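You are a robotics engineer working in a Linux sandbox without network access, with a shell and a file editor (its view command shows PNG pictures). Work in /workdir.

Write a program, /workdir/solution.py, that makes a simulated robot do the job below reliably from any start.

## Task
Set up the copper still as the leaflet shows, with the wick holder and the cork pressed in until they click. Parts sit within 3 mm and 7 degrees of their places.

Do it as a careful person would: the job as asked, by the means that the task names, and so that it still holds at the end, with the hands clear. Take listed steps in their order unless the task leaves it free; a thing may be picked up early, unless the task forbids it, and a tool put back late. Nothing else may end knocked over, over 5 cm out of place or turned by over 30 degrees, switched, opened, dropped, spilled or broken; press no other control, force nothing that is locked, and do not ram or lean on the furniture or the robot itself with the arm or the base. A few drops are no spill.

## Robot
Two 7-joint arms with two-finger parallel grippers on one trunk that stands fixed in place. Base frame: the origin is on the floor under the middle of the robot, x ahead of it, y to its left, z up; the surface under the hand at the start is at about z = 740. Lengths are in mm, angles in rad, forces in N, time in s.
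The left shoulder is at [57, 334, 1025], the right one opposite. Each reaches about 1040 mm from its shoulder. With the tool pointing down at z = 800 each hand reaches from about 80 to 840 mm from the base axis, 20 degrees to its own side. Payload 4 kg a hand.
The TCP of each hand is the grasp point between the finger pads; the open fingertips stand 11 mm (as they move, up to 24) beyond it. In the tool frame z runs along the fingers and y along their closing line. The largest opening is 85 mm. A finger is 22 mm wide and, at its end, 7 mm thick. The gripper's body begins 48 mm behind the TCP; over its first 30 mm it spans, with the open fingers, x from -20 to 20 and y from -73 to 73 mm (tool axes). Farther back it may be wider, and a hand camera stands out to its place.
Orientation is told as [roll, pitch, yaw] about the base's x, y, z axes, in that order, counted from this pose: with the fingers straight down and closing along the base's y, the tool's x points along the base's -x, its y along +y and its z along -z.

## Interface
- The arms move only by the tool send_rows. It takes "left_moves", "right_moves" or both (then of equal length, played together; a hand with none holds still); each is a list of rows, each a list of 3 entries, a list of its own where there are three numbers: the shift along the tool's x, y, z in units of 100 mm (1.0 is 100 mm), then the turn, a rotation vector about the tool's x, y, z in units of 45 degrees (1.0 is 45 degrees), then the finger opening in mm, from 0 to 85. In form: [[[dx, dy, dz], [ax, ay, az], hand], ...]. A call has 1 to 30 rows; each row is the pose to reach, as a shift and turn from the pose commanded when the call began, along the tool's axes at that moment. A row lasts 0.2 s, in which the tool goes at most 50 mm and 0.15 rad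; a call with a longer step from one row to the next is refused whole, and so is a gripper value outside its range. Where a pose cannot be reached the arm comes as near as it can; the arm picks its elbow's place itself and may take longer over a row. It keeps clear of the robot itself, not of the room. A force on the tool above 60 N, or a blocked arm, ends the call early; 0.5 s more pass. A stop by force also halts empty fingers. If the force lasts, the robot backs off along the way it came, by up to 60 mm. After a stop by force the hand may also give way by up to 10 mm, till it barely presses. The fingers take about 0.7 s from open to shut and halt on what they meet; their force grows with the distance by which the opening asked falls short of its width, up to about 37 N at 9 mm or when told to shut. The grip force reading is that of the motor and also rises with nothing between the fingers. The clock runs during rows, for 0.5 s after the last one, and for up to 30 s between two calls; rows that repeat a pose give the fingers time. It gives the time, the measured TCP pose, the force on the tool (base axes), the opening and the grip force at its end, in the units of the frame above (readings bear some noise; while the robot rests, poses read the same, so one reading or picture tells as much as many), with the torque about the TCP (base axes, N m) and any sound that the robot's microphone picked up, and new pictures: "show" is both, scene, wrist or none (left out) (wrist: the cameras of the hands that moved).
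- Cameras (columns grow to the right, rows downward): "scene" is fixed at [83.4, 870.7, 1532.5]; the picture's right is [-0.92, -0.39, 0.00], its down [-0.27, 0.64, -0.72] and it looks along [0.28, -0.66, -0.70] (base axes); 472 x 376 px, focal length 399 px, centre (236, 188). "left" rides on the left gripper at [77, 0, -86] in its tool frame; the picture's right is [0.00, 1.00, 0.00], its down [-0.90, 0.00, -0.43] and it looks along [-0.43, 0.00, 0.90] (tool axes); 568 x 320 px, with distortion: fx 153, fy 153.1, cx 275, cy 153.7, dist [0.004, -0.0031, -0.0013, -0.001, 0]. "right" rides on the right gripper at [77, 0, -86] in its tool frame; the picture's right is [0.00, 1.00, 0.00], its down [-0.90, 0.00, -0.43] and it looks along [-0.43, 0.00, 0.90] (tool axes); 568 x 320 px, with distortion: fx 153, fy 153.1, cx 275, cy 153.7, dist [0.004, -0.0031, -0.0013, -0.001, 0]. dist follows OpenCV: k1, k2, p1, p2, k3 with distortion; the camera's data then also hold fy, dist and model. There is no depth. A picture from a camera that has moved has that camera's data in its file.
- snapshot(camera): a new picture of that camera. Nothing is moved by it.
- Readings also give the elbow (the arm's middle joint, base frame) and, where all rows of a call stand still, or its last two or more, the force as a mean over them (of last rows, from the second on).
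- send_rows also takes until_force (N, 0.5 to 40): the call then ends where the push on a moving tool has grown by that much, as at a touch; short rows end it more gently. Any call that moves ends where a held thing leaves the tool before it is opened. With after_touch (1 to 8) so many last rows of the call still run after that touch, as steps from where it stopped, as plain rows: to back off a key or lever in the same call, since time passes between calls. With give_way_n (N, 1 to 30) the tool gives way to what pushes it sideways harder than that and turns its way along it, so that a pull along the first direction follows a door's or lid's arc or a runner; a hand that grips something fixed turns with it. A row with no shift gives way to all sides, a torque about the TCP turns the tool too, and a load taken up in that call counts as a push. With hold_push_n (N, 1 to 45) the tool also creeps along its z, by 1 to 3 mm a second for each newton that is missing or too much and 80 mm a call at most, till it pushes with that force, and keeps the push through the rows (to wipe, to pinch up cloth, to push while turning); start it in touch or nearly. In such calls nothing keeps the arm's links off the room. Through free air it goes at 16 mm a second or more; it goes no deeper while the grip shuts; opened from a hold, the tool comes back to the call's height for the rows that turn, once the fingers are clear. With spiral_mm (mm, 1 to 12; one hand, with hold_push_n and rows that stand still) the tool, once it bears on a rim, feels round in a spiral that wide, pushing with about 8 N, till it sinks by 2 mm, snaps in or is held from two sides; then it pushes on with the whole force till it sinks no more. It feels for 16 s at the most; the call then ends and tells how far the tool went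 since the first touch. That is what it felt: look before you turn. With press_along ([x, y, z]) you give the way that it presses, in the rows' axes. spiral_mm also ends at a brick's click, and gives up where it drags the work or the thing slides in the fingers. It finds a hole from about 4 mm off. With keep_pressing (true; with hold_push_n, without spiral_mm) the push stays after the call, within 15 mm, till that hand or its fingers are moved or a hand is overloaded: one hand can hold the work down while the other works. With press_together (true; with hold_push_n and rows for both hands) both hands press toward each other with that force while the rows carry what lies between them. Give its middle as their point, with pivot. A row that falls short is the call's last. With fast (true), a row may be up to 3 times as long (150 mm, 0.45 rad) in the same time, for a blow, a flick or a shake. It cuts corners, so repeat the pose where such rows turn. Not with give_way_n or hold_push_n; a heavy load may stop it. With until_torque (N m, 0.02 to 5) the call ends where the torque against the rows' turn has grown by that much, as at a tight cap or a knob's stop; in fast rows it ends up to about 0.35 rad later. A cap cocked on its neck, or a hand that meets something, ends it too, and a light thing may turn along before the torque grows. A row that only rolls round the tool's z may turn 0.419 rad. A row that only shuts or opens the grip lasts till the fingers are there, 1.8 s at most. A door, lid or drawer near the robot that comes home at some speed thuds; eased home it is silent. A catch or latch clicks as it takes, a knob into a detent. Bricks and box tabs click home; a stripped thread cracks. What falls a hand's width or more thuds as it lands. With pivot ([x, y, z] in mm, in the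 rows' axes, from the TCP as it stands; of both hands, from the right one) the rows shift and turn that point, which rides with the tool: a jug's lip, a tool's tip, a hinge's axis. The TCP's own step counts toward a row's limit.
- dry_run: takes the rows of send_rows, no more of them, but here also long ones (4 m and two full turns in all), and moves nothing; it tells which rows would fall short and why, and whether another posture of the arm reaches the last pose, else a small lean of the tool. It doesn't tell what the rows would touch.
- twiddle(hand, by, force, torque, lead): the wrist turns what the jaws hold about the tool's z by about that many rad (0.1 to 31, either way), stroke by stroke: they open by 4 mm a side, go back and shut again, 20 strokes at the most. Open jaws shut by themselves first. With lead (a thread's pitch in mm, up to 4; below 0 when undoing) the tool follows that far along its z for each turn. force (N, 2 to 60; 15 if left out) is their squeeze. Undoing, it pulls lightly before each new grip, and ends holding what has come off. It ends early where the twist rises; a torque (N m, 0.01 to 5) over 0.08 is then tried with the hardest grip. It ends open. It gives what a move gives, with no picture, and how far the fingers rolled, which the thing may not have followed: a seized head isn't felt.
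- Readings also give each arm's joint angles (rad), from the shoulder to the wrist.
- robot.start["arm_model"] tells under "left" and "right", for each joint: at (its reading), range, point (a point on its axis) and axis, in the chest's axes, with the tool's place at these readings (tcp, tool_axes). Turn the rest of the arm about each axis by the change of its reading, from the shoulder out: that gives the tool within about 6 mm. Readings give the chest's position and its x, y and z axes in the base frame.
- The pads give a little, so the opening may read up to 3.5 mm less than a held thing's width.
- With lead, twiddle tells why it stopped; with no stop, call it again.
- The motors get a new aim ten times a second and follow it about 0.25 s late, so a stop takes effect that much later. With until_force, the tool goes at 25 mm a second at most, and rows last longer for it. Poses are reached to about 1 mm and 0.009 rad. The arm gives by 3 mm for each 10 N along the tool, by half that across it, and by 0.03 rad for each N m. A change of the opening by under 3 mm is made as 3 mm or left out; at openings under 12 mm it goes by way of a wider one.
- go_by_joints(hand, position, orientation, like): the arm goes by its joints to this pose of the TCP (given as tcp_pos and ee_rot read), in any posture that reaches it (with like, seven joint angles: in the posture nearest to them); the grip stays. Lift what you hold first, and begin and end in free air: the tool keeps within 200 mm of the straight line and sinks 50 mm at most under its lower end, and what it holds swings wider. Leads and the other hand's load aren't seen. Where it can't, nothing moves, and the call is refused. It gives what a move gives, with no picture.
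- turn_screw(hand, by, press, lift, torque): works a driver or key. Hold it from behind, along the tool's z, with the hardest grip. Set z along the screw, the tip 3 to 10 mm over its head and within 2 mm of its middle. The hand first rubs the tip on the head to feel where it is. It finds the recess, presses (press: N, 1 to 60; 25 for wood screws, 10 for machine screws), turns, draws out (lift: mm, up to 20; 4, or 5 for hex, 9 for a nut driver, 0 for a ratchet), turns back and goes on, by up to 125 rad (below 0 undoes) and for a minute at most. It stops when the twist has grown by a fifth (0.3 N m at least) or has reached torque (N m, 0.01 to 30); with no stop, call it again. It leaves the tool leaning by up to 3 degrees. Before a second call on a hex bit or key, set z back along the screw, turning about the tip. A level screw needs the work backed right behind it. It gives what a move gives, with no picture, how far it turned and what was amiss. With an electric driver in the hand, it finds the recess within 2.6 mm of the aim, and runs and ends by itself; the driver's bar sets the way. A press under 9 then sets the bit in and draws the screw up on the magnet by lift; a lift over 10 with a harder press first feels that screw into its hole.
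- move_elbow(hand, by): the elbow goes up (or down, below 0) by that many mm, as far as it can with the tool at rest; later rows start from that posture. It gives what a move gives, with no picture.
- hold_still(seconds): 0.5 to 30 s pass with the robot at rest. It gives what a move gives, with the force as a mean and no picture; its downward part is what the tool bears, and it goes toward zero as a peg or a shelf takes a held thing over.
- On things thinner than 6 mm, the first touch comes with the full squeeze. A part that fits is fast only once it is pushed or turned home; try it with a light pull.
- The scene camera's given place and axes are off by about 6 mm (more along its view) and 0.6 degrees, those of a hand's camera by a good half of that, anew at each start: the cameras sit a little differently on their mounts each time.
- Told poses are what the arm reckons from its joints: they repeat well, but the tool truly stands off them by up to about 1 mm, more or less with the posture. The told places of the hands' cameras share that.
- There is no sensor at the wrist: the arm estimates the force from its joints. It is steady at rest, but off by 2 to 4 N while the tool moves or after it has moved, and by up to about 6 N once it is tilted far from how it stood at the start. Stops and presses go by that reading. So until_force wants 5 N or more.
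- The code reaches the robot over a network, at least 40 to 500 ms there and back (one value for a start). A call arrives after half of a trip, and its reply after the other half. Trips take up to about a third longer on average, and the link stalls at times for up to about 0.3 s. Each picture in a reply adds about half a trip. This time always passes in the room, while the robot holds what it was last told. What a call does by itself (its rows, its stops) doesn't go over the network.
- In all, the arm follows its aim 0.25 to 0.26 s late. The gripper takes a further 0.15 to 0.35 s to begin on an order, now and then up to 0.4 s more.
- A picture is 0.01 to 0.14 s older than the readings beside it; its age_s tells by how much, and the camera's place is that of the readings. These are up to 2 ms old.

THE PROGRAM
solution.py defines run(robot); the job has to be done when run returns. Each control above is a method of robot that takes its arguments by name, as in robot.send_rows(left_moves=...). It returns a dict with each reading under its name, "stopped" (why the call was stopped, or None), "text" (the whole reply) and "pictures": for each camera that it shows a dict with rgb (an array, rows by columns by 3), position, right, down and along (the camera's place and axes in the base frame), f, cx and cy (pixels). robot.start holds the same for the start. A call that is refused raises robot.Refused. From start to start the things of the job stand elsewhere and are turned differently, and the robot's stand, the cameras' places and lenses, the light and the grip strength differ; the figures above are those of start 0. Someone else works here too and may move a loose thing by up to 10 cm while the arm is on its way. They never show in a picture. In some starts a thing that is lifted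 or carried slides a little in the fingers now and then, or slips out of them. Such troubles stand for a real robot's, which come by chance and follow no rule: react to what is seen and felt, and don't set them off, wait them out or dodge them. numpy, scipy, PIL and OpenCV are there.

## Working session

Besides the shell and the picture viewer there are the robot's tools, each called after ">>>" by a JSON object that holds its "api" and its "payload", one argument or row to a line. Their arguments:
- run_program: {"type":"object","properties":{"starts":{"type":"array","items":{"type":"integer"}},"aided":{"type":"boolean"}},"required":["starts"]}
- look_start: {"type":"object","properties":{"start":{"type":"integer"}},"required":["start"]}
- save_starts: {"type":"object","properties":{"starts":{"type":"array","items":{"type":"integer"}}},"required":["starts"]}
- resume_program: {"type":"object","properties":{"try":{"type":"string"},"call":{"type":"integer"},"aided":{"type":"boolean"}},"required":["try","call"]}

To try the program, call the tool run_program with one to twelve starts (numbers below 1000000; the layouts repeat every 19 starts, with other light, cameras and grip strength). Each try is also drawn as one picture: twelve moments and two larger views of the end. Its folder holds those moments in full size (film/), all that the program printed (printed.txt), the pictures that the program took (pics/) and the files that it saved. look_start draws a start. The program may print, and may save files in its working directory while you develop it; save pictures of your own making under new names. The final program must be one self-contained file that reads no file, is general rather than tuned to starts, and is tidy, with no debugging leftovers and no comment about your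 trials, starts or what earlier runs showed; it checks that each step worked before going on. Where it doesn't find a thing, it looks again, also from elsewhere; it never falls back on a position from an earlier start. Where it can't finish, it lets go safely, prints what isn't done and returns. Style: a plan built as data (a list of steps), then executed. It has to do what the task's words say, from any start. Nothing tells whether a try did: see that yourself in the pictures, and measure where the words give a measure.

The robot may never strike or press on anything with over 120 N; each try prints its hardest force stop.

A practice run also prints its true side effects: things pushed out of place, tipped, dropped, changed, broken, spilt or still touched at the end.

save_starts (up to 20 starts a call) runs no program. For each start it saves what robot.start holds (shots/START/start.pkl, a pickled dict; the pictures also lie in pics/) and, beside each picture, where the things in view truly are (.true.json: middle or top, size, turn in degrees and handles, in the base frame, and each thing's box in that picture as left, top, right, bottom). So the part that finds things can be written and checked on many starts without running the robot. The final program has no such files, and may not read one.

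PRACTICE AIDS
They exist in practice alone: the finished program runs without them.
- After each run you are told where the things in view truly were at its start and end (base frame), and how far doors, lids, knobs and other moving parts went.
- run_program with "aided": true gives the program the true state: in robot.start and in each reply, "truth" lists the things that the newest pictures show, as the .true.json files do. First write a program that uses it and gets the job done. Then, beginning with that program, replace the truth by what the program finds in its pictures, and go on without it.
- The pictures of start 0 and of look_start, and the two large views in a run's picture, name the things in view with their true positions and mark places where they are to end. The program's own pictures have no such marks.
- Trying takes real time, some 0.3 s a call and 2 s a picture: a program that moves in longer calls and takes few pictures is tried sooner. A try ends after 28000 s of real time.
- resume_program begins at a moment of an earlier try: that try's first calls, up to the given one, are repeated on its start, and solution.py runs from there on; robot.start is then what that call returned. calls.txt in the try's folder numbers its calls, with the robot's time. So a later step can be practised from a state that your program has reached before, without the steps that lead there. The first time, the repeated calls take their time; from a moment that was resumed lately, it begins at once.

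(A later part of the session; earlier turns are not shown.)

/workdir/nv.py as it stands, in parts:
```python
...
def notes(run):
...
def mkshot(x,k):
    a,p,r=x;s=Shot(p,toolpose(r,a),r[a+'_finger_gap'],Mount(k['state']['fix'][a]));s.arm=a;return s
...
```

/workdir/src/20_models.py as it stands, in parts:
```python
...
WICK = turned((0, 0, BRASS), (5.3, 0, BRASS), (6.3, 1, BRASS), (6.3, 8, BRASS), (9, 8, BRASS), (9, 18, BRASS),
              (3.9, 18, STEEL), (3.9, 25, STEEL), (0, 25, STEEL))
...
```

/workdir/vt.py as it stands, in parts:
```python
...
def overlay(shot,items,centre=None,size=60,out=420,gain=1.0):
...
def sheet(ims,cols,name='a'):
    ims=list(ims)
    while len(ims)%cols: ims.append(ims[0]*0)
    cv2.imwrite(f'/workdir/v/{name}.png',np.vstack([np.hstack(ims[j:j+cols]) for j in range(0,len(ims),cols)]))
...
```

>>> {"api": "run_program", "payload": {
  "starts": [19,20,22,27,30,32,34,1035]
}}

```text
start 19: the program ran to its end; ended at 342 s after 178 calls; force stops 0; side effects: none; picture: runs/015_start19/film.png
truly, at the start (base frame, mm): still board middle [531.0, 116.0, 756.0], turned 97.0 degrees; spirit lamp middle [465.0, 602.0, 753.0], turned 108.0 degrees; iron leg middle [274.0, 250.0, 786.0], turned -90.0 degrees; iron leg middle [275.0, 203.0, 786.0], turned -90.0 degrees; iron leg middle [275.0, 156.0, 786.0], turned -90.0 degrees; trivet ring middle [605.0, 539.0, 746.0], turned -30.0 degrees; copper boiler middle [491.0, 336.0, 774.0], turned 95.0 degrees; sieve plate middle [300.0, 328.0, 748.0], turned 86.0 degrees; copper column middle [383.0, 351.0, 768.0], turned 27.0 degrees; lavender basket middle [434.0, 524.0, 763.0], turned 78.0 degrees; onion dome middle [296.0, 514.0, 770.0], turned -18.0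 degrees; blue flask middle [217.0, 224.0, 765.0], turned -180.0 degrees; small funnel middle [389.0, -20.0, 756.0], turned 124.0 degrees; cooler tripod middle [440.0, -145.0, 786.0], turned -7.0 degrees; cooler can middle [479.0, -247.0, 787.0], turned -6.0 degrees; cooling coil middle [262.0, -265.0, 761.0], turned 99.0 degrees
truly, at the end (base frame, mm): still board middle [532.0, 116.0, 756.0], turned 97.0 degrees; spirit lamp middle [540.0, 55.0, 771.0], turned 48.0 degrees; iron leg middle [274.0, 250.0, 786.0], turned -90.0 degrees; iron leg middle [274.0, 203.0, 786.0], turned -90.0 degrees; iron leg middle [275.0, 156.0, 786.0], turned -90.0 degrees; trivet ring middle [605.0, 539.0, 746.0], turned -30.0 degrees; copper boiler middle [491.0, 336.0, 774.0], turned 95.0 degrees; sieve plate middle [300.0, 328.0, 748.0], turned 86.0 degrees; copper column middle [383.0, 351.0, 768.0], turned 27.0 degrees; lavender basket middle [434.0, 524.0, 763.0], turned 78.0 degrees; onion dome middle [296.0, 514.0, 770.0], turned -18.0 degrees; blue flask middle [523.0, 188.0, 783.0], turned 172.0 degrees; small funnel middle [389.0, -20.0, 756.0], turned 124.0 degrees; cooler tripod middle [440.0, -145.0, 786.0], turned -7.0 degrees; cooler can middle [479.0, -247.0, 787.0], turned -6.0 degrees; cooling coil middle [262.0, -265.0, 761.0], turned 99.0 degrees
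79 END survey cpu 30 
155 TROUBLE the wick holder slipped out of the fingers
156 TROUBLE the right arm was stopped: stopped in row 4 (right hand): the held thing left the tool; the commanded pose is now the measured one
159 TROUBLE the right arm was stopped: stopped in row 16 (right hand): the arm was blocked (upper arm on something outside); the commanded pose is now the measured one
162 TROUBLE the right arm was stopped: stopped in row 2 (right hand): the arm was blocked (upper arm on something outside); the commanded pose is now the measured one
165 TROUBLE the right arm was stopped: stopped in row 2 (right hand): the arm was blocked (upper arm on something outside); the commanded pose is now the measured one
166 TROUBLE the right arm was stopped: stopped in row 1 (right hand): the arm was blocked (upper arm on something outside); the commanded pose is now the measured one
169 TROUBLE the right arm was stopped: stopped in row 2 (right hand): the arm was blocked (upper arm on something outside); the commanded pose is now the measured one
172 TROUBLE the right arm was stopped: stopped in row 2 (right hand): the arm was blocked (upper arm on something outside); the commanded pose is now the measured one
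175 TROUBLE the right arm was stopped: stopped in row 2 (right hand): the arm was blocked (upper arm on something outside); the commanded pose is now the measured one
Given up, as the right arm was stopped: stopped in row 2 (right hand): the arm was blocked (upper arm on something outside); the commanded pose is now the measured one. Not fitted: wick holder, funnel, first leg, second leg, third leg, trivet, tripod, boiler, can, sieve, coil, column, lid, basket, dome, pipe, cork, thermometer
178 END fitted 2 cpu 46 t 341.8

start 20: the program ran to its end; ended at 1089 s after 587 calls; force stops 0; side effects: none; picture: runs/015_start20/film.png
truly, at the start (base frame, mm): still board middle [500.0, 20.0, 756.0], turned -90.0 degrees; spirit lamp middle [658.0, 111.0, 753.0], turned 66.0 degrees; iron leg middle [359.0, 153.0, 786.0], turned -90.0 degrees; iron leg middle [358.0, 106.0, 786.0], turned -90.0 degrees; iron leg middle [358.0, 59.0, 786.0], turned -90.0 degrees; trivet ring middle [493.0, 398.0, 746.0], turned 95.0 degrees; copper boiler middle [567.0, 227.0, 774.0], turned 93.0 degrees; sieve plate middle [481.0, 536.0, 748.0], turned 122.0 degrees; copper column middle [357.0, 504.0, 768.0], turned -104.0 degrees; lavender basket middle [319.0, 338.0, 763.0], turned -12.0 degrees; onion dome middle [355.0, 234.0, 770.0], turned -71.0 degrees; blue flask middle [267.0, -104.0, 765.0], turned -19.0 degrees; small funnel middle [369.0, -192.0, 756.0], turned 66.0 degrees; cooler tripod middle [509.0, -484.0, 786.0], turned 175.0 degrees; cooler can middle [796.0, -301.0, 787.0], turned -162.0 degrees; cooling coil middle [675.0, -11.0, 761.0], turned 146.0 degrees
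truly, at the end (base frame, mm): still board middle [500.0, 20.0, 756.0], turned -90.0 degrees; trivet ring middle [496.0, 75.0, 818.0], turned 151.0 degrees; copper boiler middle [501.0, 83.0, 850.0], turned 72.0 degrees; copper column middle [501.0, 82.0, 903.0], turned -125.0 degrees; onion dome middle [501.0, 82.0, 951.0], turned -92.0 degrees; blue flask middle [500.0, -51.0, 783.0], turned 1.0 degrees; cooler tripod middle [496.0, -58.0, 804.0], turned 151.0 degrees; cooler can middle [500.0, -52.0, 889.0], turned -132.0 degrees; cooling coil middle [500.0, -51.0, 895.0], turned 26.0 degrees; cooler lid middle [500.0, -51.0, 939.0], turned 173.0 degrees; swan neck pipe middle [500.0, 16.0, 978.0], turned -90.0 degrees; thermometer middle [500.0, 82.0, 1014.0], turned 40.0 degrees
77 END survey cpu 29 
128 slip 0.12 [ 1.5  5.8 -0.0] 0.0
291 TROUBLE the tripod does not go in
293 TROUBLE put back 
420 slip 0.11 [-32.9  -0.0   4.7] 16.0
423 slip 0.15 [-2.9  0.0 -0.8] 0.0
The still is set up.
587 END fitted 20 cpu 95 t 1089.2

start 22: the program ran to its end; ended at 1000 s after 499 calls; force stops 0; side effects: none; picture: runs/015_start22/film.png
truly, at the start (base frame, mm): still board middle [544.0, 61.0, 756.0], turned -92.0 degrees; spirit lamp middle [337.0, 46.0, 753.0], turned -24.0 degrees; iron leg middle [399.0, 211.0, 786.0], turned -90.0 degrees; iron leg middle [399.0, 164.0, 786.0], turned -90.0 degrees; iron leg middle [399.0, 117.0, 786.0], turned -90.0 degrees; trivet ring middle [668.0, 514.0, 746.0], turned -89.0 degrees; copper boiler middle [534.0, 319.0, 774.0], turned -173.0 degrees; sieve plate middle [416.0, 516.0, 748.0], turned -47.0 degrees; copper column middle [521.0, 576.0, 768.0], turned -34.0 degrees; lavender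 basket middle [447.0, 433.0, 763.0], turned 73.0 degrees; onion dome middle [662.0, 259.0, 770.0], turned 81.0 degrees; blue flask middle [346.0, -88.0, 765.0], turned 176.0 degrees; small funnel middle [521.0, -295.0, 756.0], turned -177.0 degrees; cooler tripod middle [802.0, -252.0, 786.0], turned -82.0 degrees; cooler can middle [549.0, -222.0, 787.0], turned -173.0 degrees; cooling coil middle [612.0, -382.0, 761.0], turned 88.0 degrees
truly, at the end (base frame, mm): still board middle [545.0, 61.0, 756.0], turned -92.0 degrees; spirit lamp middle [547.0, 123.0, 771.0], turned -17.0 degrees; iron leg middle [399.0, 211.0, 786.0], turned -90.0 degrees; iron leg middle [399.0, 164.0, 786.0], turned -90.0 degrees; iron leg middle [399.0, 117.0, 786.0], turned -90.0 degrees; trivet ring middle [668.0, 514.0, 746.0], turned -89.0 degrees; copper boiler middle [534.0, 319.0, 774.0], turned -173.0 degrees; sieve plate middle [416.0, 516.0, 748.0], turned -47.0 degrees; copper column middle [521.0, 576.0, 768.0], turned -34.0 degrees; lavender basket middle [447.0, 433.0, 763.0], turned 73.0 degrees; onion dome middle [662.0, 259.0, 770.0], turned 81.0 degrees; blue flask middle [542.0, -11.0, 783.0], turned 156.0 degrees; small funnel middle [521.0, -295.0, 756.0], turned -177.0 degrees; cooler tripod middle [802.0, -252.0, 786.0], turned -82.0 degrees; cooler can middle [549.0, -222.0, 787.0], turned -173.0 degrees; cooling coil middle [612.0, -382.0, 761.0], turned 88.0 degrees
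77 END survey cpu 29 
171 TROUBLE the wick holder did not click
176 TROUBLE the wick holder got out of place
228 TROUBLE not found wick holder
228 TROUBLE the wick holder is not to be found
273 TROUBLE not found wick holder
273 TROUBLE the wick holder is not to be found
319 TROUBLE not found wick holder
319 TROUBLE the wick holder is not to be found
363 TROUBLE not found wick holder
363 TROUBLE the wick holder is not to be found
407 TROUBLE not found wick holder
407 TROUBLE the wick holder is not to be found
451 TROUBLE not found wick holder
451 TROUBLE the wick holder is not to be found
496 TROUBLE not found wick holder
496 TROUBLE the wick holder is not to be found
Given up, as the wick holder is not to be found. Not fitted: wick holder, funnel, first leg, second leg, third leg, trivet, tripod, boiler, can, sieve, coil, column, lid, basket, dome, pipe, cork, thermometer
499 END fitted 2 cpu 90 t 1000.2

start 27: the program ran to its end; ended at 1054 s after 664 calls; force stops 0; side effects: none; picture: runs/015_start27/film.png
truly, at the start (base frame, mm): still board middle [638.0, 79.0, 756.0], turned -99.0 degrees; spirit lamp middle [789.0, 115.0, 753.0], turned 154.0 degrees; iron leg middle [513.0, 213.0, 786.0], turned -92.0 degrees; iron leg middle [511.0, 166.0, 786.0], turned -92.0 degrees; iron leg middle [510.0, 119.0, 786.0], turned -92.0 degrees; trivet ring middle [838.0, 501.0, 746.0], turned 83.0 degrees; copper boiler middle [729.0, 337.0, 774.0], turned 169.0 degrees; sieve plate middle [511.0, 416.0, 748.0], turned -61.0 degrees; copper column middle [606.0, 418.0, 768.0], turned -54.0 degrees; lavender basket middle [548.0, 583.0, 763.0], turned -116.0 degrees; onion dome middle [589.0, 282.0, 770.0], turned -103.0 degrees; blue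 flask middle [547.0, -156.0, 765.0], turned 52.0 degrees; small funnel middle [427.0, -55.0, 756.0], turned 23.0 degrees; cooler tripod middle [634.0, -129.0, 786.0], turned -70.0 degrees; cooler can middle [650.0, -252.0, 787.0], turned -78.0 degrees; cooling coil middle [539.0, -282.0, 761.0], turned -141.0 degrees
truly, at the end (base frame, mm): still board middle [635.0, 80.0, 756.0], turned -98.0 degrees; spirit lamp middle [643.0, 141.0, 771.0], turned -179.0 degrees; iron leg middle [623.0, 189.0, 792.0], turned -29.0 degrees; trivet ring middle [638.0, 135.0, 818.0], turned 143.0 degrees; copper boiler middle [729.0, 337.0, 774.0], turned 169.0 degrees; sieve plate middle [511.0, 416.0, 748.0], turned -61.0 degrees; copper column middle [606.0, 418.0, 768.0], turned -54.0 degrees; lavender basket middle [548.0, 583.0, 763.0], turned -116.0 degrees; onion dome middle [589.0, 282.0, 770.0], turned -103.0 degrees; blue flask middle [625.0, 9.0, 783.0], turned 65.0 degrees; small funnel middle [626.0, 9.0, 812.0], turned 19.0 degrees; cooler tripod middle [634.0, -129.0, 786.0], turned -70.0 degrees; cooler can middle [665.0, -343.0, 787.0], turned -78.0 degrees; cooling coil middle [539.0, -282.0, 761.0], turned -141.0 degrees; cooler lid middle [486.0, -391.0, 750.0], turned -97.0 degrees; swan neck pipe middle [743.0, -184.0, 790.0], turned -79.0 degrees
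75 END survey cpu 34 
255 slip 0.18 [-0.0 -0.0 -6.0] 0.0
270 TROUBLE the trivet does not sit in its place
320 TROUBLE not found trivet
320 TROUBLE the trivet is not to be found
363 TROUBLE not found trivet
363 TROUBLE the trivet is not to be found
406 TROUBLE not found trivet
406 TROUBLE the trivet is not to be found
448 TROUBLE not found trivet
448 TROUBLE the trivet is not to be found
491 TROUBLE not found trivet
491 TROUBLE the trivet is not to be found
535 TROUBLE not found trivet
535 TROUBLE the trivet is not to be found
577 TROUBLE not found trivet
577 TROUBLE the trivet is not to be found
619 TROUBLE not found trivet
619 TROUBLE the trivet is not to be found
661 TROUBLE not found trivet
661 TROUBLE the trivet is not to be found
Given up, as the trivet is not to be found. Not fitted: trivet, tripod, boiler, can, sieve, coil, column, lid, basket, dome, pipe, cork, thermometer
664 END fitted 7 cpu 104 t 1054.2

start 30: the program ran to its end; ended at 765 s after 461 calls; force stops 0; side effects: none; picture: runs/015_start30/film.png
truly, at the start (base frame, mm): still board middle [529.0, 114.0, 756.0], turned -4.0 degrees; spirit lamp middle [329.0, 407.0, 753.0], turned 104.0 degrees; iron leg middle [345.0, 266.0, 786.0], turned -88.0 degrees; iron leg middle [347.0, 219.0, 786.0], turned -88.0 degrees; iron leg middle [349.0, 172.0, 786.0], turned -88.0 degrees; trivet ring middle [625.0, 538.0, 746.0], turned 13.0 degrees; copper boiler middle [656.0, 356.0, 774.0], turned -11.0 degrees; sieve plate middle [544.0, 388.0, 748.0], turned -99.0 degrees; copper column middle [461.0, 268.0, 768.0], turned -68.0 degrees; lavender basket middle [321.0, 499.0, 763.0], turned -159.0 degrees; onion dome middle [438.0, 575.0, 770.0], turned -12.0 degrees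; blue flask middle [467.0, -32.0, 765.0], turned 87.0 degrees; small funnel middle [276.0, -126.0, 756.0], turned 122.0 degrees; cooler tripod middle [423.0, -237.0, 786.0], turned -141.0 degrees; cooler can middle [423.0, -117.0, 787.0], turned 59.0 degrees; cooling coil middle [683.0, -249.0, 761.0], turned 163.0 degrees
truly, at the end (base frame, mm): still board middle [529.0, 114.0, 756.0], turned -4.0 degrees; spirit lamp middle [468.0, 118.0, 771.0], turned 44.0 degrees; iron leg middle [471.0, 169.0, 792.0], turned -98.0 degrees; iron leg middle [421.0, 94.0, 792.0], turned -98.0 degrees; iron leg middle [511.0, 89.0, 792.0], turned -108.0 degrees; trivet ring middle [467.0, 126.0, 818.0], turned -3.0 degrees; copper boiler middle [467.0, 116.0, 850.0], turned -41.0 degrees; copper column middle [468.0, 115.0, 903.0], turned -87.0 degrees; lavender basket middle [468.0, 112.0, 916.0], turned 91.0 degrees; onion dome middle [438.0, 574.0, 770.0], turned -12.0 degrees; blue flask middle [600.0, 109.0, 783.0], turned 137.0 degrees; small funnel middle [600.0, 109.0, 812.0], turned 162.0 degrees; cooler tripod middle [607.0, 104.0, 804.0], turned -123.0 degrees; cooler can middle [600.0, 108.0, 889.0], turned 89.0 degrees; cooling coil middle [601.0, 107.0, 895.0], turned -154.0 degrees; cooler lid middle [601.0, 108.0, 939.0], turned -142.0 degrees
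79 END survey cpu 30 
431 slip 0.04 [-0.0  0.0 -3.0] 0.0
solution.py:665: RuntimeWarning: invalid value encountered in scalar power
  ways = [unit(way - axis * (axis @ way)) for way in np.linspace(pull, -UP, 1 + int(3 * (1 + pull[2]) ** 0.5))]
452 TROUBLE put back 
461 END ValueError('cannot convert float NaN to integer') Traceback (most recent call last):
  File "solution.py", line 2204, in run
    try: _run(rec)
         ~~~~^^^^^
  File "solution.py", line 2159, in run
    builder.carry_out(step)
    ~~~~~~~~~~~~~~~~~^^^^^^
  File "solution.py", line 2135, in carry_out
    if self.fetch_and_fit(step):
       ~~~~~~~~~~~~~~~~~~^^^^^^
  File "solution.py", line 2098, in fetch_and_fit
    self.pick(thing, plan)
    ~~~~~~~~~^^^^^^^^^^^^^
  File "solution.py", line 1985, in pick
    self.follow_slip(hand, hand.look())
    ~~~~~~~~~~~~~~~~^^^^^^^^^^^^^^^^^^^
  File "solution.py", line 1991, in follow_slip
    place = slip_of(shot, thing.shape, thing.pose, plan.hold.pivot, pull)
  File "solution.py", line 665, in slip_of
    ways = [unit(way - axis * (axis @ way)) for way in np.linspace(pull, -UP, 1 + int(3 * (1 + pull[2]) ** 0.5))]
                                                                                  ~~~^^^^^^^^^^^^^^^^^^^^^^^^^^
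ValueError: cannot convert float NaN to integer

461 END fitted 16 cpu 72 t 764.9

start 32: the program ran to its end; ended at 565 s after 326 calls; force stops 0; side effects: none; picture: runs/015_start32/film.png
truly, at the start (base frame, mm): still board middle [658.0, 105.0, 756.0], turned -100.0 degrees; spirit lamp middle [524.0, 459.0, 753.0], turned -9.0 degrees; iron leg middle [489.0, 277.0, 786.0], turned -93.0 degrees; iron leg middle [487.0, 230.0, 786.0], turned -93.0 degrees; iron leg middle [485.0, 184.0, 786.0], turned -93.0 degrees; trivet ring middle [789.0, 512.0, 746.0], turned 104.0 degrees; copper boiler middle [734.0, 335.0, 774.0], turned -115.0 degrees; sieve plate middle [507.0, 375.0, 748.0], turned 156.0 degrees; copper column middle [641.0, 460.0, 768.0], turned 62.0 degrees; lavender basket middle [518.0, 536.0, 763.0], turned -112.0 degrees; onion dome middle [613.0, 341.0, 770.0], turned -81.0 degrees; blue flask middle [523.0, -333.0, 765.0], turned 81.0 degrees; small funnel middle [645.0, -297.0, 756.0], turned 1.0 degrees; cooler tripod middle [512.0, -205.0, 786.0], turned 152.0 degrees; cooler can middle [603.0, -383.0, 787.0], turned -27.0 degrees; cooling coil middle [704.0, -139.0, 761.0], turned -31.0 degrees
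truly, at the end (base frame, mm): still board middle [658.0, 105.0, 756.0], turned -100.0 degrees; spirit lamp middle [668.0, 166.0, 771.0], turned -39.0 degrees; iron leg middle [489.0, 277.0, 786.0], turned -93.0 degrees; iron leg middle [487.0, 230.0, 786.0], turned -93.0 degrees; iron leg middle [485.0, 184.0, 786.0], turned -93.0 degrees; trivet ring middle [789.0, 512.0, 746.0], turned 104.0 degrees; copper boiler middle [734.0, 335.0, 774.0], turned -115.0 degrees; sieve plate middle [507.0, 375.0, 748.0], turned 156.0 degrees; copper column middle [641.0, 460.0, 768.0], turned 62.0 degrees; lavender basket middle [518.0, 536.0, 763.0], turned -112.0 degrees; onion dome middle [613.0, 341.0, 770.0], turned -81.0 degrees; blue flask middle [646.0, 33.0, 783.0], turned 111.0 degrees; small funnel middle [645.0, -297.0, 756.0], turned 1.0 degrees; cooler tripod middle [512.0, -205.0, 786.0], turned 152.0 degrees; cooler can middle [603.0, -383.0, 787.0], turned -27.0 degrees; cooling coil middle [704.0, -139.0, 761.0], turned -31.0 degrees
117 seek thermometer 0.49 [413.0  60.4 740.0] 0.0
117 END survey cpu 51 
Given up, as the wick holder does not get to its place. Not fitted: wick holder, funnel, first leg, second leg, third leg, trivet, tripod, boiler, can, sieve, coil, column, lid, basket, dome, pipe, cork, thermometer
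326 END fitted 2 cpu 110 t 565.2

start 34: the program ran to its end; ended at 1085 s after 489 calls; force stops 0; side effects: none; picture: runs/015_start34/film.png
truly, at the start (base frame, mm): still board middle [596.0, -42.0, 756.0], turned -84.0 degrees; spirit lamp middle [375.0, 139.0, 753.0], turned -167.0 degrees; iron leg middle [441.0, 173.0, 786.0], turned -90.0 degrees; iron leg middle [441.0, 126.0, 786.0], turned -90.0 degrees; iron leg middle [441.0, 79.0, 786.0], turned -90.0 degrees; trivet ring middle [700.0, 361.0, 746.0], turned -90.0 degrees; copper boiler middle [602.0, 201.0, 774.0], turned 104.0 degrees; sieve plate middle [440.0, 453.0, 748.0], turned -111.0 degrees; copper column middle [551.0, 328.0, 768.0], turned -20.0 degrees; lavender basket middle [445.0, 274.0, 763.0], turned 43.0 degrees; onion dome middle [742.0, -49.0, 770.0], turned 18.0 degrees; blue flask middle [755.0, -202.0, 765.0], turned 61.0 degrees; small funnel middle [377.0, 49.0, 756.0], turned -60.0 degrees; cooler tripod middle [577.0, -248.0, 786.0], turned 150.0 degrees; cooler can middle [447.0, -221.0, 787.0], turned 75.0 degrees; cooling coil middle [762.0, -563.0, 760.0], turned 127.0 degrees
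truly, at the end (base frame, mm): still board middle [596.0, -42.0, 756.0], turned -84.0 degrees; spirit lamp middle [588.0, 3.0, 775.0], turned -137.0 degrees; iron leg middle [441.0, 173.0, 786.0], turned -90.0 degrees; iron leg middle [441.0, 126.0, 786.0], turned -90.0 degrees; iron leg middle [441.0, 79.0, 786.0], turned -90.0 degrees; trivet ring middle [700.0, 361.0, 746.0], turned -90.0 degrees; copper boiler middle [602.0, 201.0, 774.0], turned 104.0 degrees; sieve plate middle [440.0, 453.0, 748.0], turned -111.0 degrees; copper column middle [551.0, 328.0, 768.0], turned -20.0 degrees; lavender basket middle [445.0, 274.0, 763.0], turned 43.0 degrees; onion dome middle [742.0, -49.0, 770.0], turned 18.0 degrees; blue flask middle [603.0, -115.0, 783.0], turned 145.0 degrees; small funnel middle [377.0, 49.0, 756.0], turned -60.0 degrees; cooler tripod middle [577.0, -248.0, 786.0], turned 150.0 degrees; cooler can middle [447.0, -221.0, 787.0], turned 75.0 degrees; cooling coil middle [762.0, -563.0, 760.0], turned 127.0 degrees
76 END survey cpu 35 
106 TROUBLE the flask has been moved
115 seek flask 0.69 [ 778.4 -109.1  740.0] 0.0
156 TROUBLE the wick holder does not go in
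158 TROUBLE put back 
186 TROUBLE the wick holder does not go in
188 TROUBLE put back 
215 TROUBLE the wick holder does not go in
217 TROUBLE put back 
239 slip 0.13 [-8.0  0.0 -0.0] 0.0
255 TROUBLE the wick holder did not click
260 TROUBLE the wick holder got out of place
312 TROUBLE not found wick holder
312 TROUBLE the wick holder is not to be found
356 TROUBLE not found wick holder
356 TROUBLE the wick holder is not to be found
399 TROUBLE not found wick holder
399 TROUBLE the wick holder is not to be found
444 TROUBLE not found wick holder
444 TROUBLE the wick holder is not to be found
486 TROUBLE not found wick holder
486 TROUBLE the wick holder is not to be found
Given up, as the wick holder is not to be found. Not fitted: wick holder, funnel, first leg, second leg, third leg, trivet, tripod, boiler, can, sieve, coil, column, lid, basket, dome, pipe, cork, thermometer
489 END fitted 2 cpu 94 t 1084.6

start 1035: the program ran to its end; ended at 1599 s after 928 calls; force stops 0; side effects: cs column on the floor; picture: runs/015_start1035/film.png
truly, at the start (base frame, mm): still board middle [580.0, 16.0, 756.0], turned -86.0 degrees; spirit lamp middle [331.0, 101.0, 753.0], turned -126.0 degrees; iron leg middle [399.0, 161.0, 786.0], turned -90.0 degrees; iron leg middle [399.0, 114.0, 786.0], turned -90.0 degrees; iron leg middle [399.0, 67.0, 786.0], turned -90.0 degrees; trivet ring middle [683.0, 452.0, 746.0], turned -57.0 degrees; copper boiler middle [618.0, 254.0, 774.0], turned 96.0 degrees; sieve plate middle [333.0, 179.0, 748.0], turned -17.0 degrees; copper column middle [368.0, 373.0, 768.0], turned 84.0 degrees; lavender basket middle [535.0, 425.0, 763.0], turned -168.0 degrees; onion dome middle [394.0, 278.0, 770.0],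 turned -2.0 degrees; blue flask middle [502.0, -329.0, 765.0], turned -112.0 degrees; small funnel middle [322.0, -5.0, 756.0], turned 47.0 degrees; cooler tripod middle [352.0, -309.0, 786.0], turned 25.0 degrees; cooler can middle [365.0, -494.0, 787.0], turned -92.0 degrees; cooling coil middle [484.0, -217.0, 761.0], turned 75.0 degrees
truly, at the end (base frame, mm): still board middle [581.0, 16.0, 756.0], turned -86.0 degrees; spirit lamp middle [577.0, 77.0, 771.0], turned -103.0 degrees; iron leg middle [628.0, 81.0, 792.0], turned 10.0 degrees; iron leg middle [547.0, 121.0, 792.0], turned -100.0 degrees; iron leg middle [553.0, 31.0, 792.0], turned -80.0 degrees; trivet ring middle [585.0, 79.0, 818.0], turned -86.0 degrees; copper boiler middle [576.0, 78.0, 850.0], turned 73.0 degrees; sieve plate middle [576.0, 77.0, 879.0], turned 23.0 degrees; lavender basket middle [535.0, 425.0, 763.0], turned -168.0 degrees; onion dome middle [394.0, 278.0, 770.0], turned -2.0 degrees; blue flask middle [586.0, -55.0, 783.0], turned -111.0 degrees; small funnel middle [585.0, -54.0, 812.0], turned 27.0 degrees; cooler tripod middle [582.0, -50.0, 804.0], turned 34.0 degrees; cooler can middle [586.0, -56.0, 889.0], turned -174.0 degrees; cooling coil middle [586.0, -56.0, 895.0], turned -9.0 degrees; cooler lid middle [628.0, -490.0, 750.0], turned 13.0 degrees
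77 END survey cpu 33 
135 TROUBLE the fingers did not get the wick holder
144 seek wick holder 0.7 [549.6 318.3 749.0] 90.0
333 TROUBLE the boiler slipped out of the fingers
343 seek boiler 0.7 [621.9 255.3 740.0] 0.0
385 TROUBLE the can does not go in
387 TROUBLE put back 
389 slip 0.26 [-0.0  0.0 -6.0] 0.0
448 slip 0.05 [93.1  0.0 45.4] -52.0
448 TROUBLE the right arm finds no free way
448 TROUBLE put back 
452 slip 0.13 [-75.0   0.0  26.9] 39.0
471 slip 0.02 [-3.1  0.0 -6.3] 0.0
475 TROUBLE the coil does not go in
476 TROUBLE put back 
520 TROUBLE the column slipped out of the fingers
572 TROUBLE not found column
572 TROUBLE the column is not to be found
615 TROUBLE not found column
615 TROUBLE the column is not to be found
659 TROUBLE not found column
659 TROUBLE the column is not to be found
702 TROUBLE not found column
702 TROUBLE the column is not to be found
748 TROUBLE not found column
748 TROUBLE the column is not to be found
792 TROUBLE not found column
792 TROUBLE the column is not to be found
836 TROUBLE not found column
836 TROUBLE the column is not to be found
879 TROUBLE not found column
879 TROUBLE the column is not to be found
925 TROUBLE not found column
925 TROUBLE the column is not to be found
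Given up, as the column is not to be found. Not fitted: column, lid, basket, dome, pipe, cork, thermometer
928 END fitted 13 cpu 152 t 1599.5
```

```bash
cd /workdir && sed -i "s/k in('push','push20','spiral')/k in('push','push20','spiral','wiggle')/; s/elif k in('TROUBLE','seek','END','!')/elif k in('TROUBLE','seek','END','slip') and 'found' not in rest/; s/rest\[:150\]/rest[:60]/" ns.py && python3 ns.py 015_start20 015_start1035 015_start30 | cut -c1-420
```

```text
== 015_start20 <77 END survey cpu 29>
77 lamp: l[0 0] ins[-0.1 -0.2]-0.2 q0.69 off[-0.2 0.1 -0.0] t1.5
97 flask: l[0 0] ins[0.0 -0.2]0.1 q0.72 off[-0.1 0.6 -0.0] t0.7
117 wick h: RELAY r[15 11] <128 slip 0.12 [1.5 5.8 -0.0] 0.0> ins[0.1 0.0]-4.9 l[18 72] ins[-0.3 0.2]6.1 push[-0.4 0.0 4.3] push20[-0.3 -0.8 -0.5] SNAP q0.58 off[0.2 -0.1 -0.5] t1.6
161 funnel: l[0 0] ins[0.2 -0.5]-0.1 q0.7  off[0.4 -0.2 0.4] t0.6
182 first : r[0 0] ins[-0.2 -0.2]-0.1 q0.68 off[0.4 0.8 -0.4] t2.9
205 second: r[0 0] ins[0.0 -0.2]0.1 q0.66 off[0.0 0.3 -0.8] t1.8
225 third : r[0 0] ins[0.2 -0.0]0.0 q0.66 off[0.2 0.5 -0.6] t1.7
245 trivet: l[0 0] ins[0.0 0.0]-0.0 q0.67 off[-12.4 -7.6 0.3] t0.7
268 tripod: r[14 14] ins[0.5 0.4]9.7 push[0.2 0.9 9.4] wiggle[0.8 0.7 9.1] spiral[-1.7 0.6 6.0] <291 TROUBLE the tripod does not go in> <293 TROUBLE put back> ins[0.2 -0.6]-1.4 r[14 14] ins[-0.3 0.4]0.2 q0.62 off[-9.3 -5.6 -0.3] t0.8
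323 boiler: l[0 0] ins[0.7 0.2]0.1 q0.73 off[0.9 0.5 0.3] t0.9
346 can: r[14 14] ins[0.3 0.0]0.5 q0.62 off[1.4 1.2 -0.2] t1.8
369 sieve: l[0 0] ins[-0.1 -0.1]0.2 q0.66 off[2.5 0.3 -3.2] t3.2
392 coil: RELAY l[18 11] ins[0.0 0.0]-1.1 l[33 57] <420 slip 0.11 [-32.9 -0.0 4.7] 16.0> <423 slip 0.15 [-2.9 0.0 -0.8] 0.0> ins[0.1 -0.4]-0.5 q0.79 off[1.8 -0.3 -2.9] t1.2
433 column: l[14 14] ins[-0.0 -0.4]-0.0 q0.68 off[1.9 -0.3 0.2] t0.4
453 lid: r[0 0] ins[0.1 0.3]-0.2 q0.67 off[1.6 0.5 -0.4] t0.7
476 basket: r[14 14] ins[0.2 0.4]0.0 q0.66 off[1.5 1.3 -1.4] t0.7
498 dome: r[0 0] ins[0.0 -0.1]-0.1 q0.71 off[1.3 0.4 -0.2] t0.7
518 pipe: r[0 0] ins[0.3 0.3]-0.5 q0.56 off[0.7 1.1 -0.2] t0.9
540 cork: r[14 14] ins[-0.7 -0.2]1.1 push20[1.7 0.7 -11.9] SNAP q0.67 off[2.0 1.5 -0.3] t0.7
561 thermo: l[14 14] ins[0.5 -0.0]0.3 q0.75 off[3.0 0.5 0.1] t2.7 <587 END fitted 20 cpu 95 t 1089.2>
== 015_start1035 <77 END survey cpu 33>
77 lamp: r[0 0] ins[0.1 0.4]-0.0 q0.72 off[0.0 0.6 -1.0] t0.9
101 flask: r[14 14] ins[0.2 0.2]-0.1 q0.69 off[-0.4 0.9 -0.5] t0.7
121 wick h: l[18 72] <135 TROUBLE the fingers did not get the wick holder> <144 seek wick holder 0.7 [549.6 318.3 749.0] 90.0> RELAY l[0 0] ins[0.5 -0.0]0.3 l[18 72] ins[0.0 -0.6]6.9 push[-0.1 -0.7 6.4] wiggle[-0.2 -0.1 6.0] spiral[3.0 -0.4 3.6] push20[1.8 -0.6 0.0] SNAP q0.57 off[2.1 1.3 1.1] t2.3
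185 funnel: r[0 0] ins[0.5 0.6]-0.2 q0.67 off[0.2 1.4 -0.0] t2.3
208 first : l[14 14] ins[-0.3 0.4]0.2 q0.73 off[0.0 0.2 -1.5] t0.3
231 second: r[0 0] ins[0.8 0.5]0.0 q0.69 off[-1.6 -1.6 0.2] t5.3 q0.71 off[-0.3 -0.8 -0.5] t0.5
256 third : l[0 0] ins[0.6 0.7]0.1 q0.7  off[0.8 1.2 -0.7] t0.3
279 trivet: l[0 0] ins[-0.1 -0.0]0.0 q0.72 off[-12.1 -7.9 -0.2] t1.1
299 tripod: l[14 14] ins[0.1 0.4]8.1 push[0.2 0.2 8.1] wiggle[0.6 0.3 8.1] spiral[1.4 2.0 -0.5] HELD q0.73 off[-10.0 6.3 -0.2] t1.4
322 boiler: l[0 0] <333 TROUBLE the boiler slipped out of the fingers> <343 seek boiler 0.7 [621.9 255.3 740.0] 0.0> l[0 0] ins[0.4 0.0]0.2 q0.76 off[-0.3 -0.4 0.2] t0.9
363 can: r[14 14] ins[-0.4 0.2]4.5 push[-0.4 0.2 4.4] wiggle[-0.0 0.1 4.4] spiral[-1.2 -0.4 4.6] <385 TROUBLE the can does not go in> <387 TROUBLE put back> <389 slip 0.26 [-0.0 0.0 -6.0] 0.0> ins[0.2 0.1]-1.2 r[14 14] ins[-0.5 0.1]-0.1 q0.64 off[-0.4 0.4 0.4] t1.3
417 sieve: r[0 0] ins[0.2 0.4]0.0 q0.64 off[0.4 0.3 -0.4] t2.1
436 coil: r[18 72] <448 slip 0.05 [93.1 0.0 45.4] -52.0> <448 TROUBLE the right arm finds no free way> <448 TROUBLE put back> <452 slip 0.13 [-75.0 0.0 26.9] 39.0> ins[0.7 0.4]-2.3 r[33 57] <471 slip 0.02 [-3.1 0.0 -6.3] 0.0> ins[0.2 0.7]-5.1 <475 TROUBLE the coil does not go in> <476 TROUBLE put back> ins[0.2 0.1]-3.2 l[34 57] ins[0.1 0.1]-1.3 q0.68 off[0.3 0.2 -0.4] t0.5
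506 column: r[14 14] <520 TROUBLE the column slipped out of the fingers> <928 END fitted 13 cpu 152 t 1599.5>
== 015_start30 <79 END survey cpu 30>
79 lamp: r[14 14] ins[-0.8 0.3]-0.1 q0.67 off[0.7 0.0 -1.2] t0.4
103 flask: l[0 0] ins[0.4 0.3]0.0 q0.63 off[-0.4 -0.3 0.4] t0.6
126 wick h: RELAY l[34 30] ins[-0.1 -0.0]0.0 l[18 72] ins[-0.6 -0.2]5.9 push[-0.5 -0.4 5.1] push20[-0.2 -0.7 -0.1] SNAP q0.66 off[0.5 -0.4 0.7] t1.3
163 funnel: l[0 0] ins[-0.5 -0.5]2.4 q0.83 off[-0.5 0.1 -0.1] t0.7
183 first : r[0 0] ins[-0.2 -0.0]0.1 q0.71 off[1.0 0.2 0.4] t1.6
206 second: r[0 0] ins[-0.5 0.2]0.0 q0.67 off[0.2 -0.2 -0.0] t0.7
226 third : r[0 0] ins[-0.1 0.3]-0.0 q0.7  off[1.0 0.6 0.1] t1.6
246 trivet: l[0 0] ins[0.4 0.1]-0.2 q0.6  off[-0.2 -0.0 -0.4] t0.6
269 tripod: l[0 0] ins[0.7 0.7]6.1 push[0.4 0.6 5.8] wiggle[0.5 0.6 -0.8] q0.64 off[5.7 -10.8 -0.3] t0.9
291 boiler: l[0 0] ins[0.4 -0.4]0.3 q0.64 off[0.5 -0.7 0.2] t0.3
311 can: l[0 0] ins[0.2 -0.5]-0.1 q0.6  off[-0.6 -0.2 -0.6] t1.4
331 sieve: l[0 0] ins[0.3 -0.3]0.1 q0.62 off[0.5 -0.3 -4.4] t2.2 q0.6  off[0.3 -1.1 -2.2] t1.6
353 coil: r[20 72] ins[0.3 0.7]-0.7 q0.68 off[0.0 -0.8 -0.2] t0.1
378 column: l[14 14] ins[0.7 0.0]0.1 q0.68 off[1.7 -1.3 0.2] t0.3
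401 lid: l[0 0] ins[0.3 -0.3]0.2 q0.62 off[0.2 -1.1 0.0] t0.7
421 basket: l[0 0] <431 slip 0.04 [-0.0 0.0 -3.0] 0.0> ins[0.1 0.3]-3.0 q0.6  off[1.6 -5.2 -1.6] t0.9
441 dome: l[0 0] <452 TROUBLE put back> ins[-0.3 -0.2]-0.2 <461 END ValueError('cannot convert float NaN to integer') Traceback >~~~~^^^^^
builder.carry_out(step)
~~~~~~~~~~~~~~~~~^^^^^^
~~~~~~~~~~~~~~~~~~^^^^^^
~~~~~~~~~^^^^^^^^^^^^^
~~~~~~~~~~~~~~~~^^^^^^^^^^^^^^^^^^^
~~~^^^^^^^^^^^^^^^^^^^^^^^^^^

 <461 END fitted 16 cpu 72 t 764.9>
```

```bash
cd /workdir && for r in 19 22 34; do echo == $r; awk '/STEP wick/{f=1} f' runs/015_start$r/notes.txt | grep -v "found" | head -32 | cut -c1-170 | sed 's/  */ /g'; done; echo == 32;  awk '/STEP wick/{f=1} f' runs/015_start32/notes.txt | grep plan | head -4
```

```text
== 19
122 STEP wick holder
124 sight wick holder 0.72 [-0.7 -0.6 -1.4] -0.8
124 plan relay right [2.0 0.3 0.0] tilts [0.0 0.0] w 25 40 40
126 hover 0.75 [ 1.1 -0.1 0.0]
128 grip [-0.4 0.1 -0.3] [ 0.2 -0.8 -0.5] gap -0.1 [ 0.0 -0.4 0.6]
128 gripped
130 hold gap -0.1
132 hold gap -0.1
132 aside -0.6
134 insert err [-0.1 0.4] left -0.3 [ 0.2 -0.1 2.2] [ 6.0 8.0 -6.0] True
139 sight board 0.82 [ 0.3 -0.1 -0.1] -0.0
139 sight lamp 0.72 [-0.2 0.6 -0.7] 0.0
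139 parent lamp [-0.4 1.1]
141 sight wick holder 0.61 [-1.6 -0.2 -1.4] -3.0
141 plan right [2.3 0.4 1.6] tilts [18.0 72.0] w 18 33 33
143 hover 0.7 [ 0.6 1.8 -0.2]
145 grip [-0.4 -0.0 0.3] [ 0.5 0.4 -0.6] gap -0.4 [-1.0 0.9 -0.3]
145 gripped
147 hold gap -0.4
150 hold gap -0.4
150 aside -0.1
152 insert err [-0.6 0.4] left 7.4 [-3.4 2.4 2.4] [27.0 33.0 20.0] True
153 push [-0.3 0.7 7.1] [-3.5 0.4 8.1] 3 []
154 wiggle [0.3 1.2 5.0] [-5.4 1.1 8.0] 6 []
155 TROUBLE the wick holder slipped out of the fingers
156 TROUBLE the right arm was stopped: stopped in row 4 (right hand): the held thing left the tool; the commanded pose is now the measured one
159 TROUBLE the right arm was stopped: stopped in row 16 (right hand): the arm was blocked (upper arm on something outside); the commanded pose is now the measured one
162 TROUBLE the right arm was stopped: stopped in row 2 (right hand): the arm was blocked (upper arm on something outside); the commanded pose is now the measured one
165 TROUBLE the right arm was stopped: stopped in row 2 (right hand): the arm was blocked (upper arm on something outside); the commanded pose is now the measured one
166 TROUBLE the right arm was stopped: stopped in row 1 (right hand): the arm was blocked (upper arm on something outside); the commanded pose is now the measured one
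169 TROUBLE the right arm was stopped: stopped in row 2 (right hand): the arm was blocked (upper arm on something outside); the commanded pose is now the measured one
172 TROUBLE the right arm was stopped: stopped in row 2 (right hand): the arm was blocked (upper arm on something outside); the commanded pose is now the measured one
== 22
124 STEP wick holder
129 sight wick holder 0.57 [-0.8 -0.1 -0.7] 0.3
129 plan relay right [1.5 0.6 0.5] tilts [13.0 10.0] w 18 33 33
131 hover 0.61 [ 0.4 -1.3 -0.1]
133 grip [-0.1 0.4 0.5] [-0.1 0.3 0.4] gap 0.1 [-1.2 1.1 0.9]
133 gripped
135 hold gap 0.1
137 hold gap 0.1
137 aside -0.3
139 insert err [ 0.3 -0.2] left -0.2 [-0.6 1.1 -1.0] [-25.0 -2.0 -2.0] True
147 sight board 0.75 [-0.3 0.1 -0.3] -0.0
147 sight lamp 0.68 [ 0.0 -0.2 -1.3] 0.0
147 parent lamp [-0.2 0.1]
149 sight wick holder 0.46 [ 0.0 0.8 -0.4] 3.8
149 plan left [2.3 0.6 1.9] tilts [18.0 72.0] w 18 33 33
151 hover 0.67 [ 0.4 -3.2 -0.1]
153 grip [-0.1 -0.1 0.1] [-0.3 -0.2 0.1] gap 0.1 [ 0.6 -3.3 -0.2]
153 gripped
155 hold gap 0.1
157 hold gap 0.1
157 aside -0.2
159 insert err [ 0.2 -0.2] left 8.0 [ 2.9 -0.8 6.0] [-41.0 35.0 21.0] True
160 push [ 0.1 -0.6 6.6] [ 3.6 -0.2 7.8] 3 []
161 wiggle [-0.4 -0.3 5.8] [-0.2 1.0 8.5] 6 []
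162 spiral [-2.8 -5.3 3.8] [ 0.8 2.7 10.0] 17 ['the left tool went since the first touch: [-2.7, -5.1, -2.3]']
163 push20 [-2.8 -6.3 0.5] [-2.2 3.6 30.5] []
169 press 3.5 -18.6 [-12.8 4.1 40.8] ["stopped in row 10 (left hand): the force on the tool changed by as much as was asked; the commanded pose now lies on the row's l
171 TROUBLE the wick holder did not click
176 sight board 0.73 [-2.0 0.3 -0.0] 0.3
176 TROUBLE the wick holder got out of place
499 END fitted 2 cpu 90 t 1000.2
== 34
135 STEP wick holder
140 sight board 0.77 [-2.5 0.4 -0.1] 0.1
140 sight lamp 0.71 [ 0.2 -0.2 -1.8] 0.0
140 parent lamp [ 0.7 -0.1]
142 sight wick holder 0.67 [-1.6 -0.8 -0.8] -0.7
142 plan left [2.3 0.4 1.5] tilts [18.0 72.0] w 18 33 33
144 hover 0.66 [ 0.6 -0.4 -0.2]
146 grip [0.7 0.5 0.4] [ 0.1 0.4 -0.6] gap 0.0 [1.3 0.4 0.8]
146 gripped
148 hold gap 0.0
151 hold gap -0.3
151 aside 0.2
153 insert err [-0.3 0.1] left 8.8 [0.2 1.5 2.0] [ 14.0 4.0 -17.0] True
154 push [-0.2 -0.1 8.0] [-1.0 1.8 7.6] 3 []
155 wiggle [-0.3 -0.1 6.1] [1.2 1.1 6.8] 6 []
156 spiral [6.2 1.5 7.4] [-6.2 2.7 9.0] 17 ['the left tool went since the first touch: [6.4, 1.7, 1.4]']
156 TROUBLE the wick holder does not go in
158 TROUBLE put back 
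161 hold gap -0.3
161 aside 0.0
163 insert err [-0.1 -0.0] left 1.2 [1.5 0.1 0.0] [-3.0 24.0 1.0] True
169 sight board 0.77 [-0.0 0.2 -0.0] -0.0
169 sight lamp 0.74 [-0.4 0.6 -1.9] 0.0
169 parent lamp [0.2 0.6]
172 sight wick holder 0.52 [-1.1 1.5 -0.4] 2.8
172 plan left [2.3 0.4 1.5] tilts [18.0 72.0] w 18 33 33
174 hover 0.64 [ 0.2 3.0 -0.1]
176 grip [ 0.1 0.3 -0.0] [-0.0 0.4 -0.1] gap 0.0 [ 2.5 -0.3 -0.6]
176 gripped
178 hold gap 0.0
181 hold gap -0.3
181 aside 0.0
== 32
172 plan relay left [2.1 0.4 0.2] tilts [34.0 26.0] w 25 40 40
190 plan relay right [1.3 0.6 0.6] tilts [4.0 4.0] w 18 33 33
205 plan relay right [1.3 0.6 0.6] tilts [4.0 4.0] w 18 33 33
220 plan relay right [1.3 0.6 0.6] tilts [4.0 4.0] w 18 33 33
```

```bash
cd /workdir && cat > t41.py <<'E'
from nv import *
ims=[]
for run in sys.argv[1].split(','):
    N,log=notes('015_start'+run);L=[]
    for n,k,p in N:
        if k['what']=='plan' and 'relay' not in k['line'] and '72' in k['line'].split('tilts')[1] and not L and 'w 18' in k['line']: L=[n]
    sel=[(n,k,p) for n,k,p in N if L[0]<=n<L[0]+12 and 'show' in k and k['show'][0][0]=='wick holder'][:4]
    for n,k,p in sel:
        s=mkshot(p[-1],k);pl=k['show'][0][1];im=overlay(s,[(WICK,pl)],None,60,300);cv2.putText(im,run+' '+k['line'][:20],(2,12),0,.45,(255,255,255));ims.append(im)
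    T=s.tool;print(run,'tool z',T[:3,2],'x',T[:3,0],'hold',k['state']['loads'][s.arm][1][:3,3],k['state']['loads'][s.arm][1][:3,2])
sheet(ims,4)
E
python3 t41.py 19,22,34,30
```

```text
19 tool z [ 0.73 -0.61 -0.32] x [ 0.24 -0.21  0.95] hold [-17.62   0.    28.3 ] [ 0.95  0.   -0.32]
22 tool z [ 0.61  0.73 -0.31] x [0.2  0.24 0.95] hold [-16.87   0.    27.58] [ 0.95  0.   -0.31]
34 tool z [ 0.73  0.61 -0.31] x [0.24 0.2  0.95] hold [-17.27   0.    28.21] [ 0.95  0.   -0.31]
30 tool z [ 0.61  0.73 -0.31] x [0.2  0.24 0.95] hold [-16.96   0.    27.8 ] [ 0.95  0.   -0.31]
```

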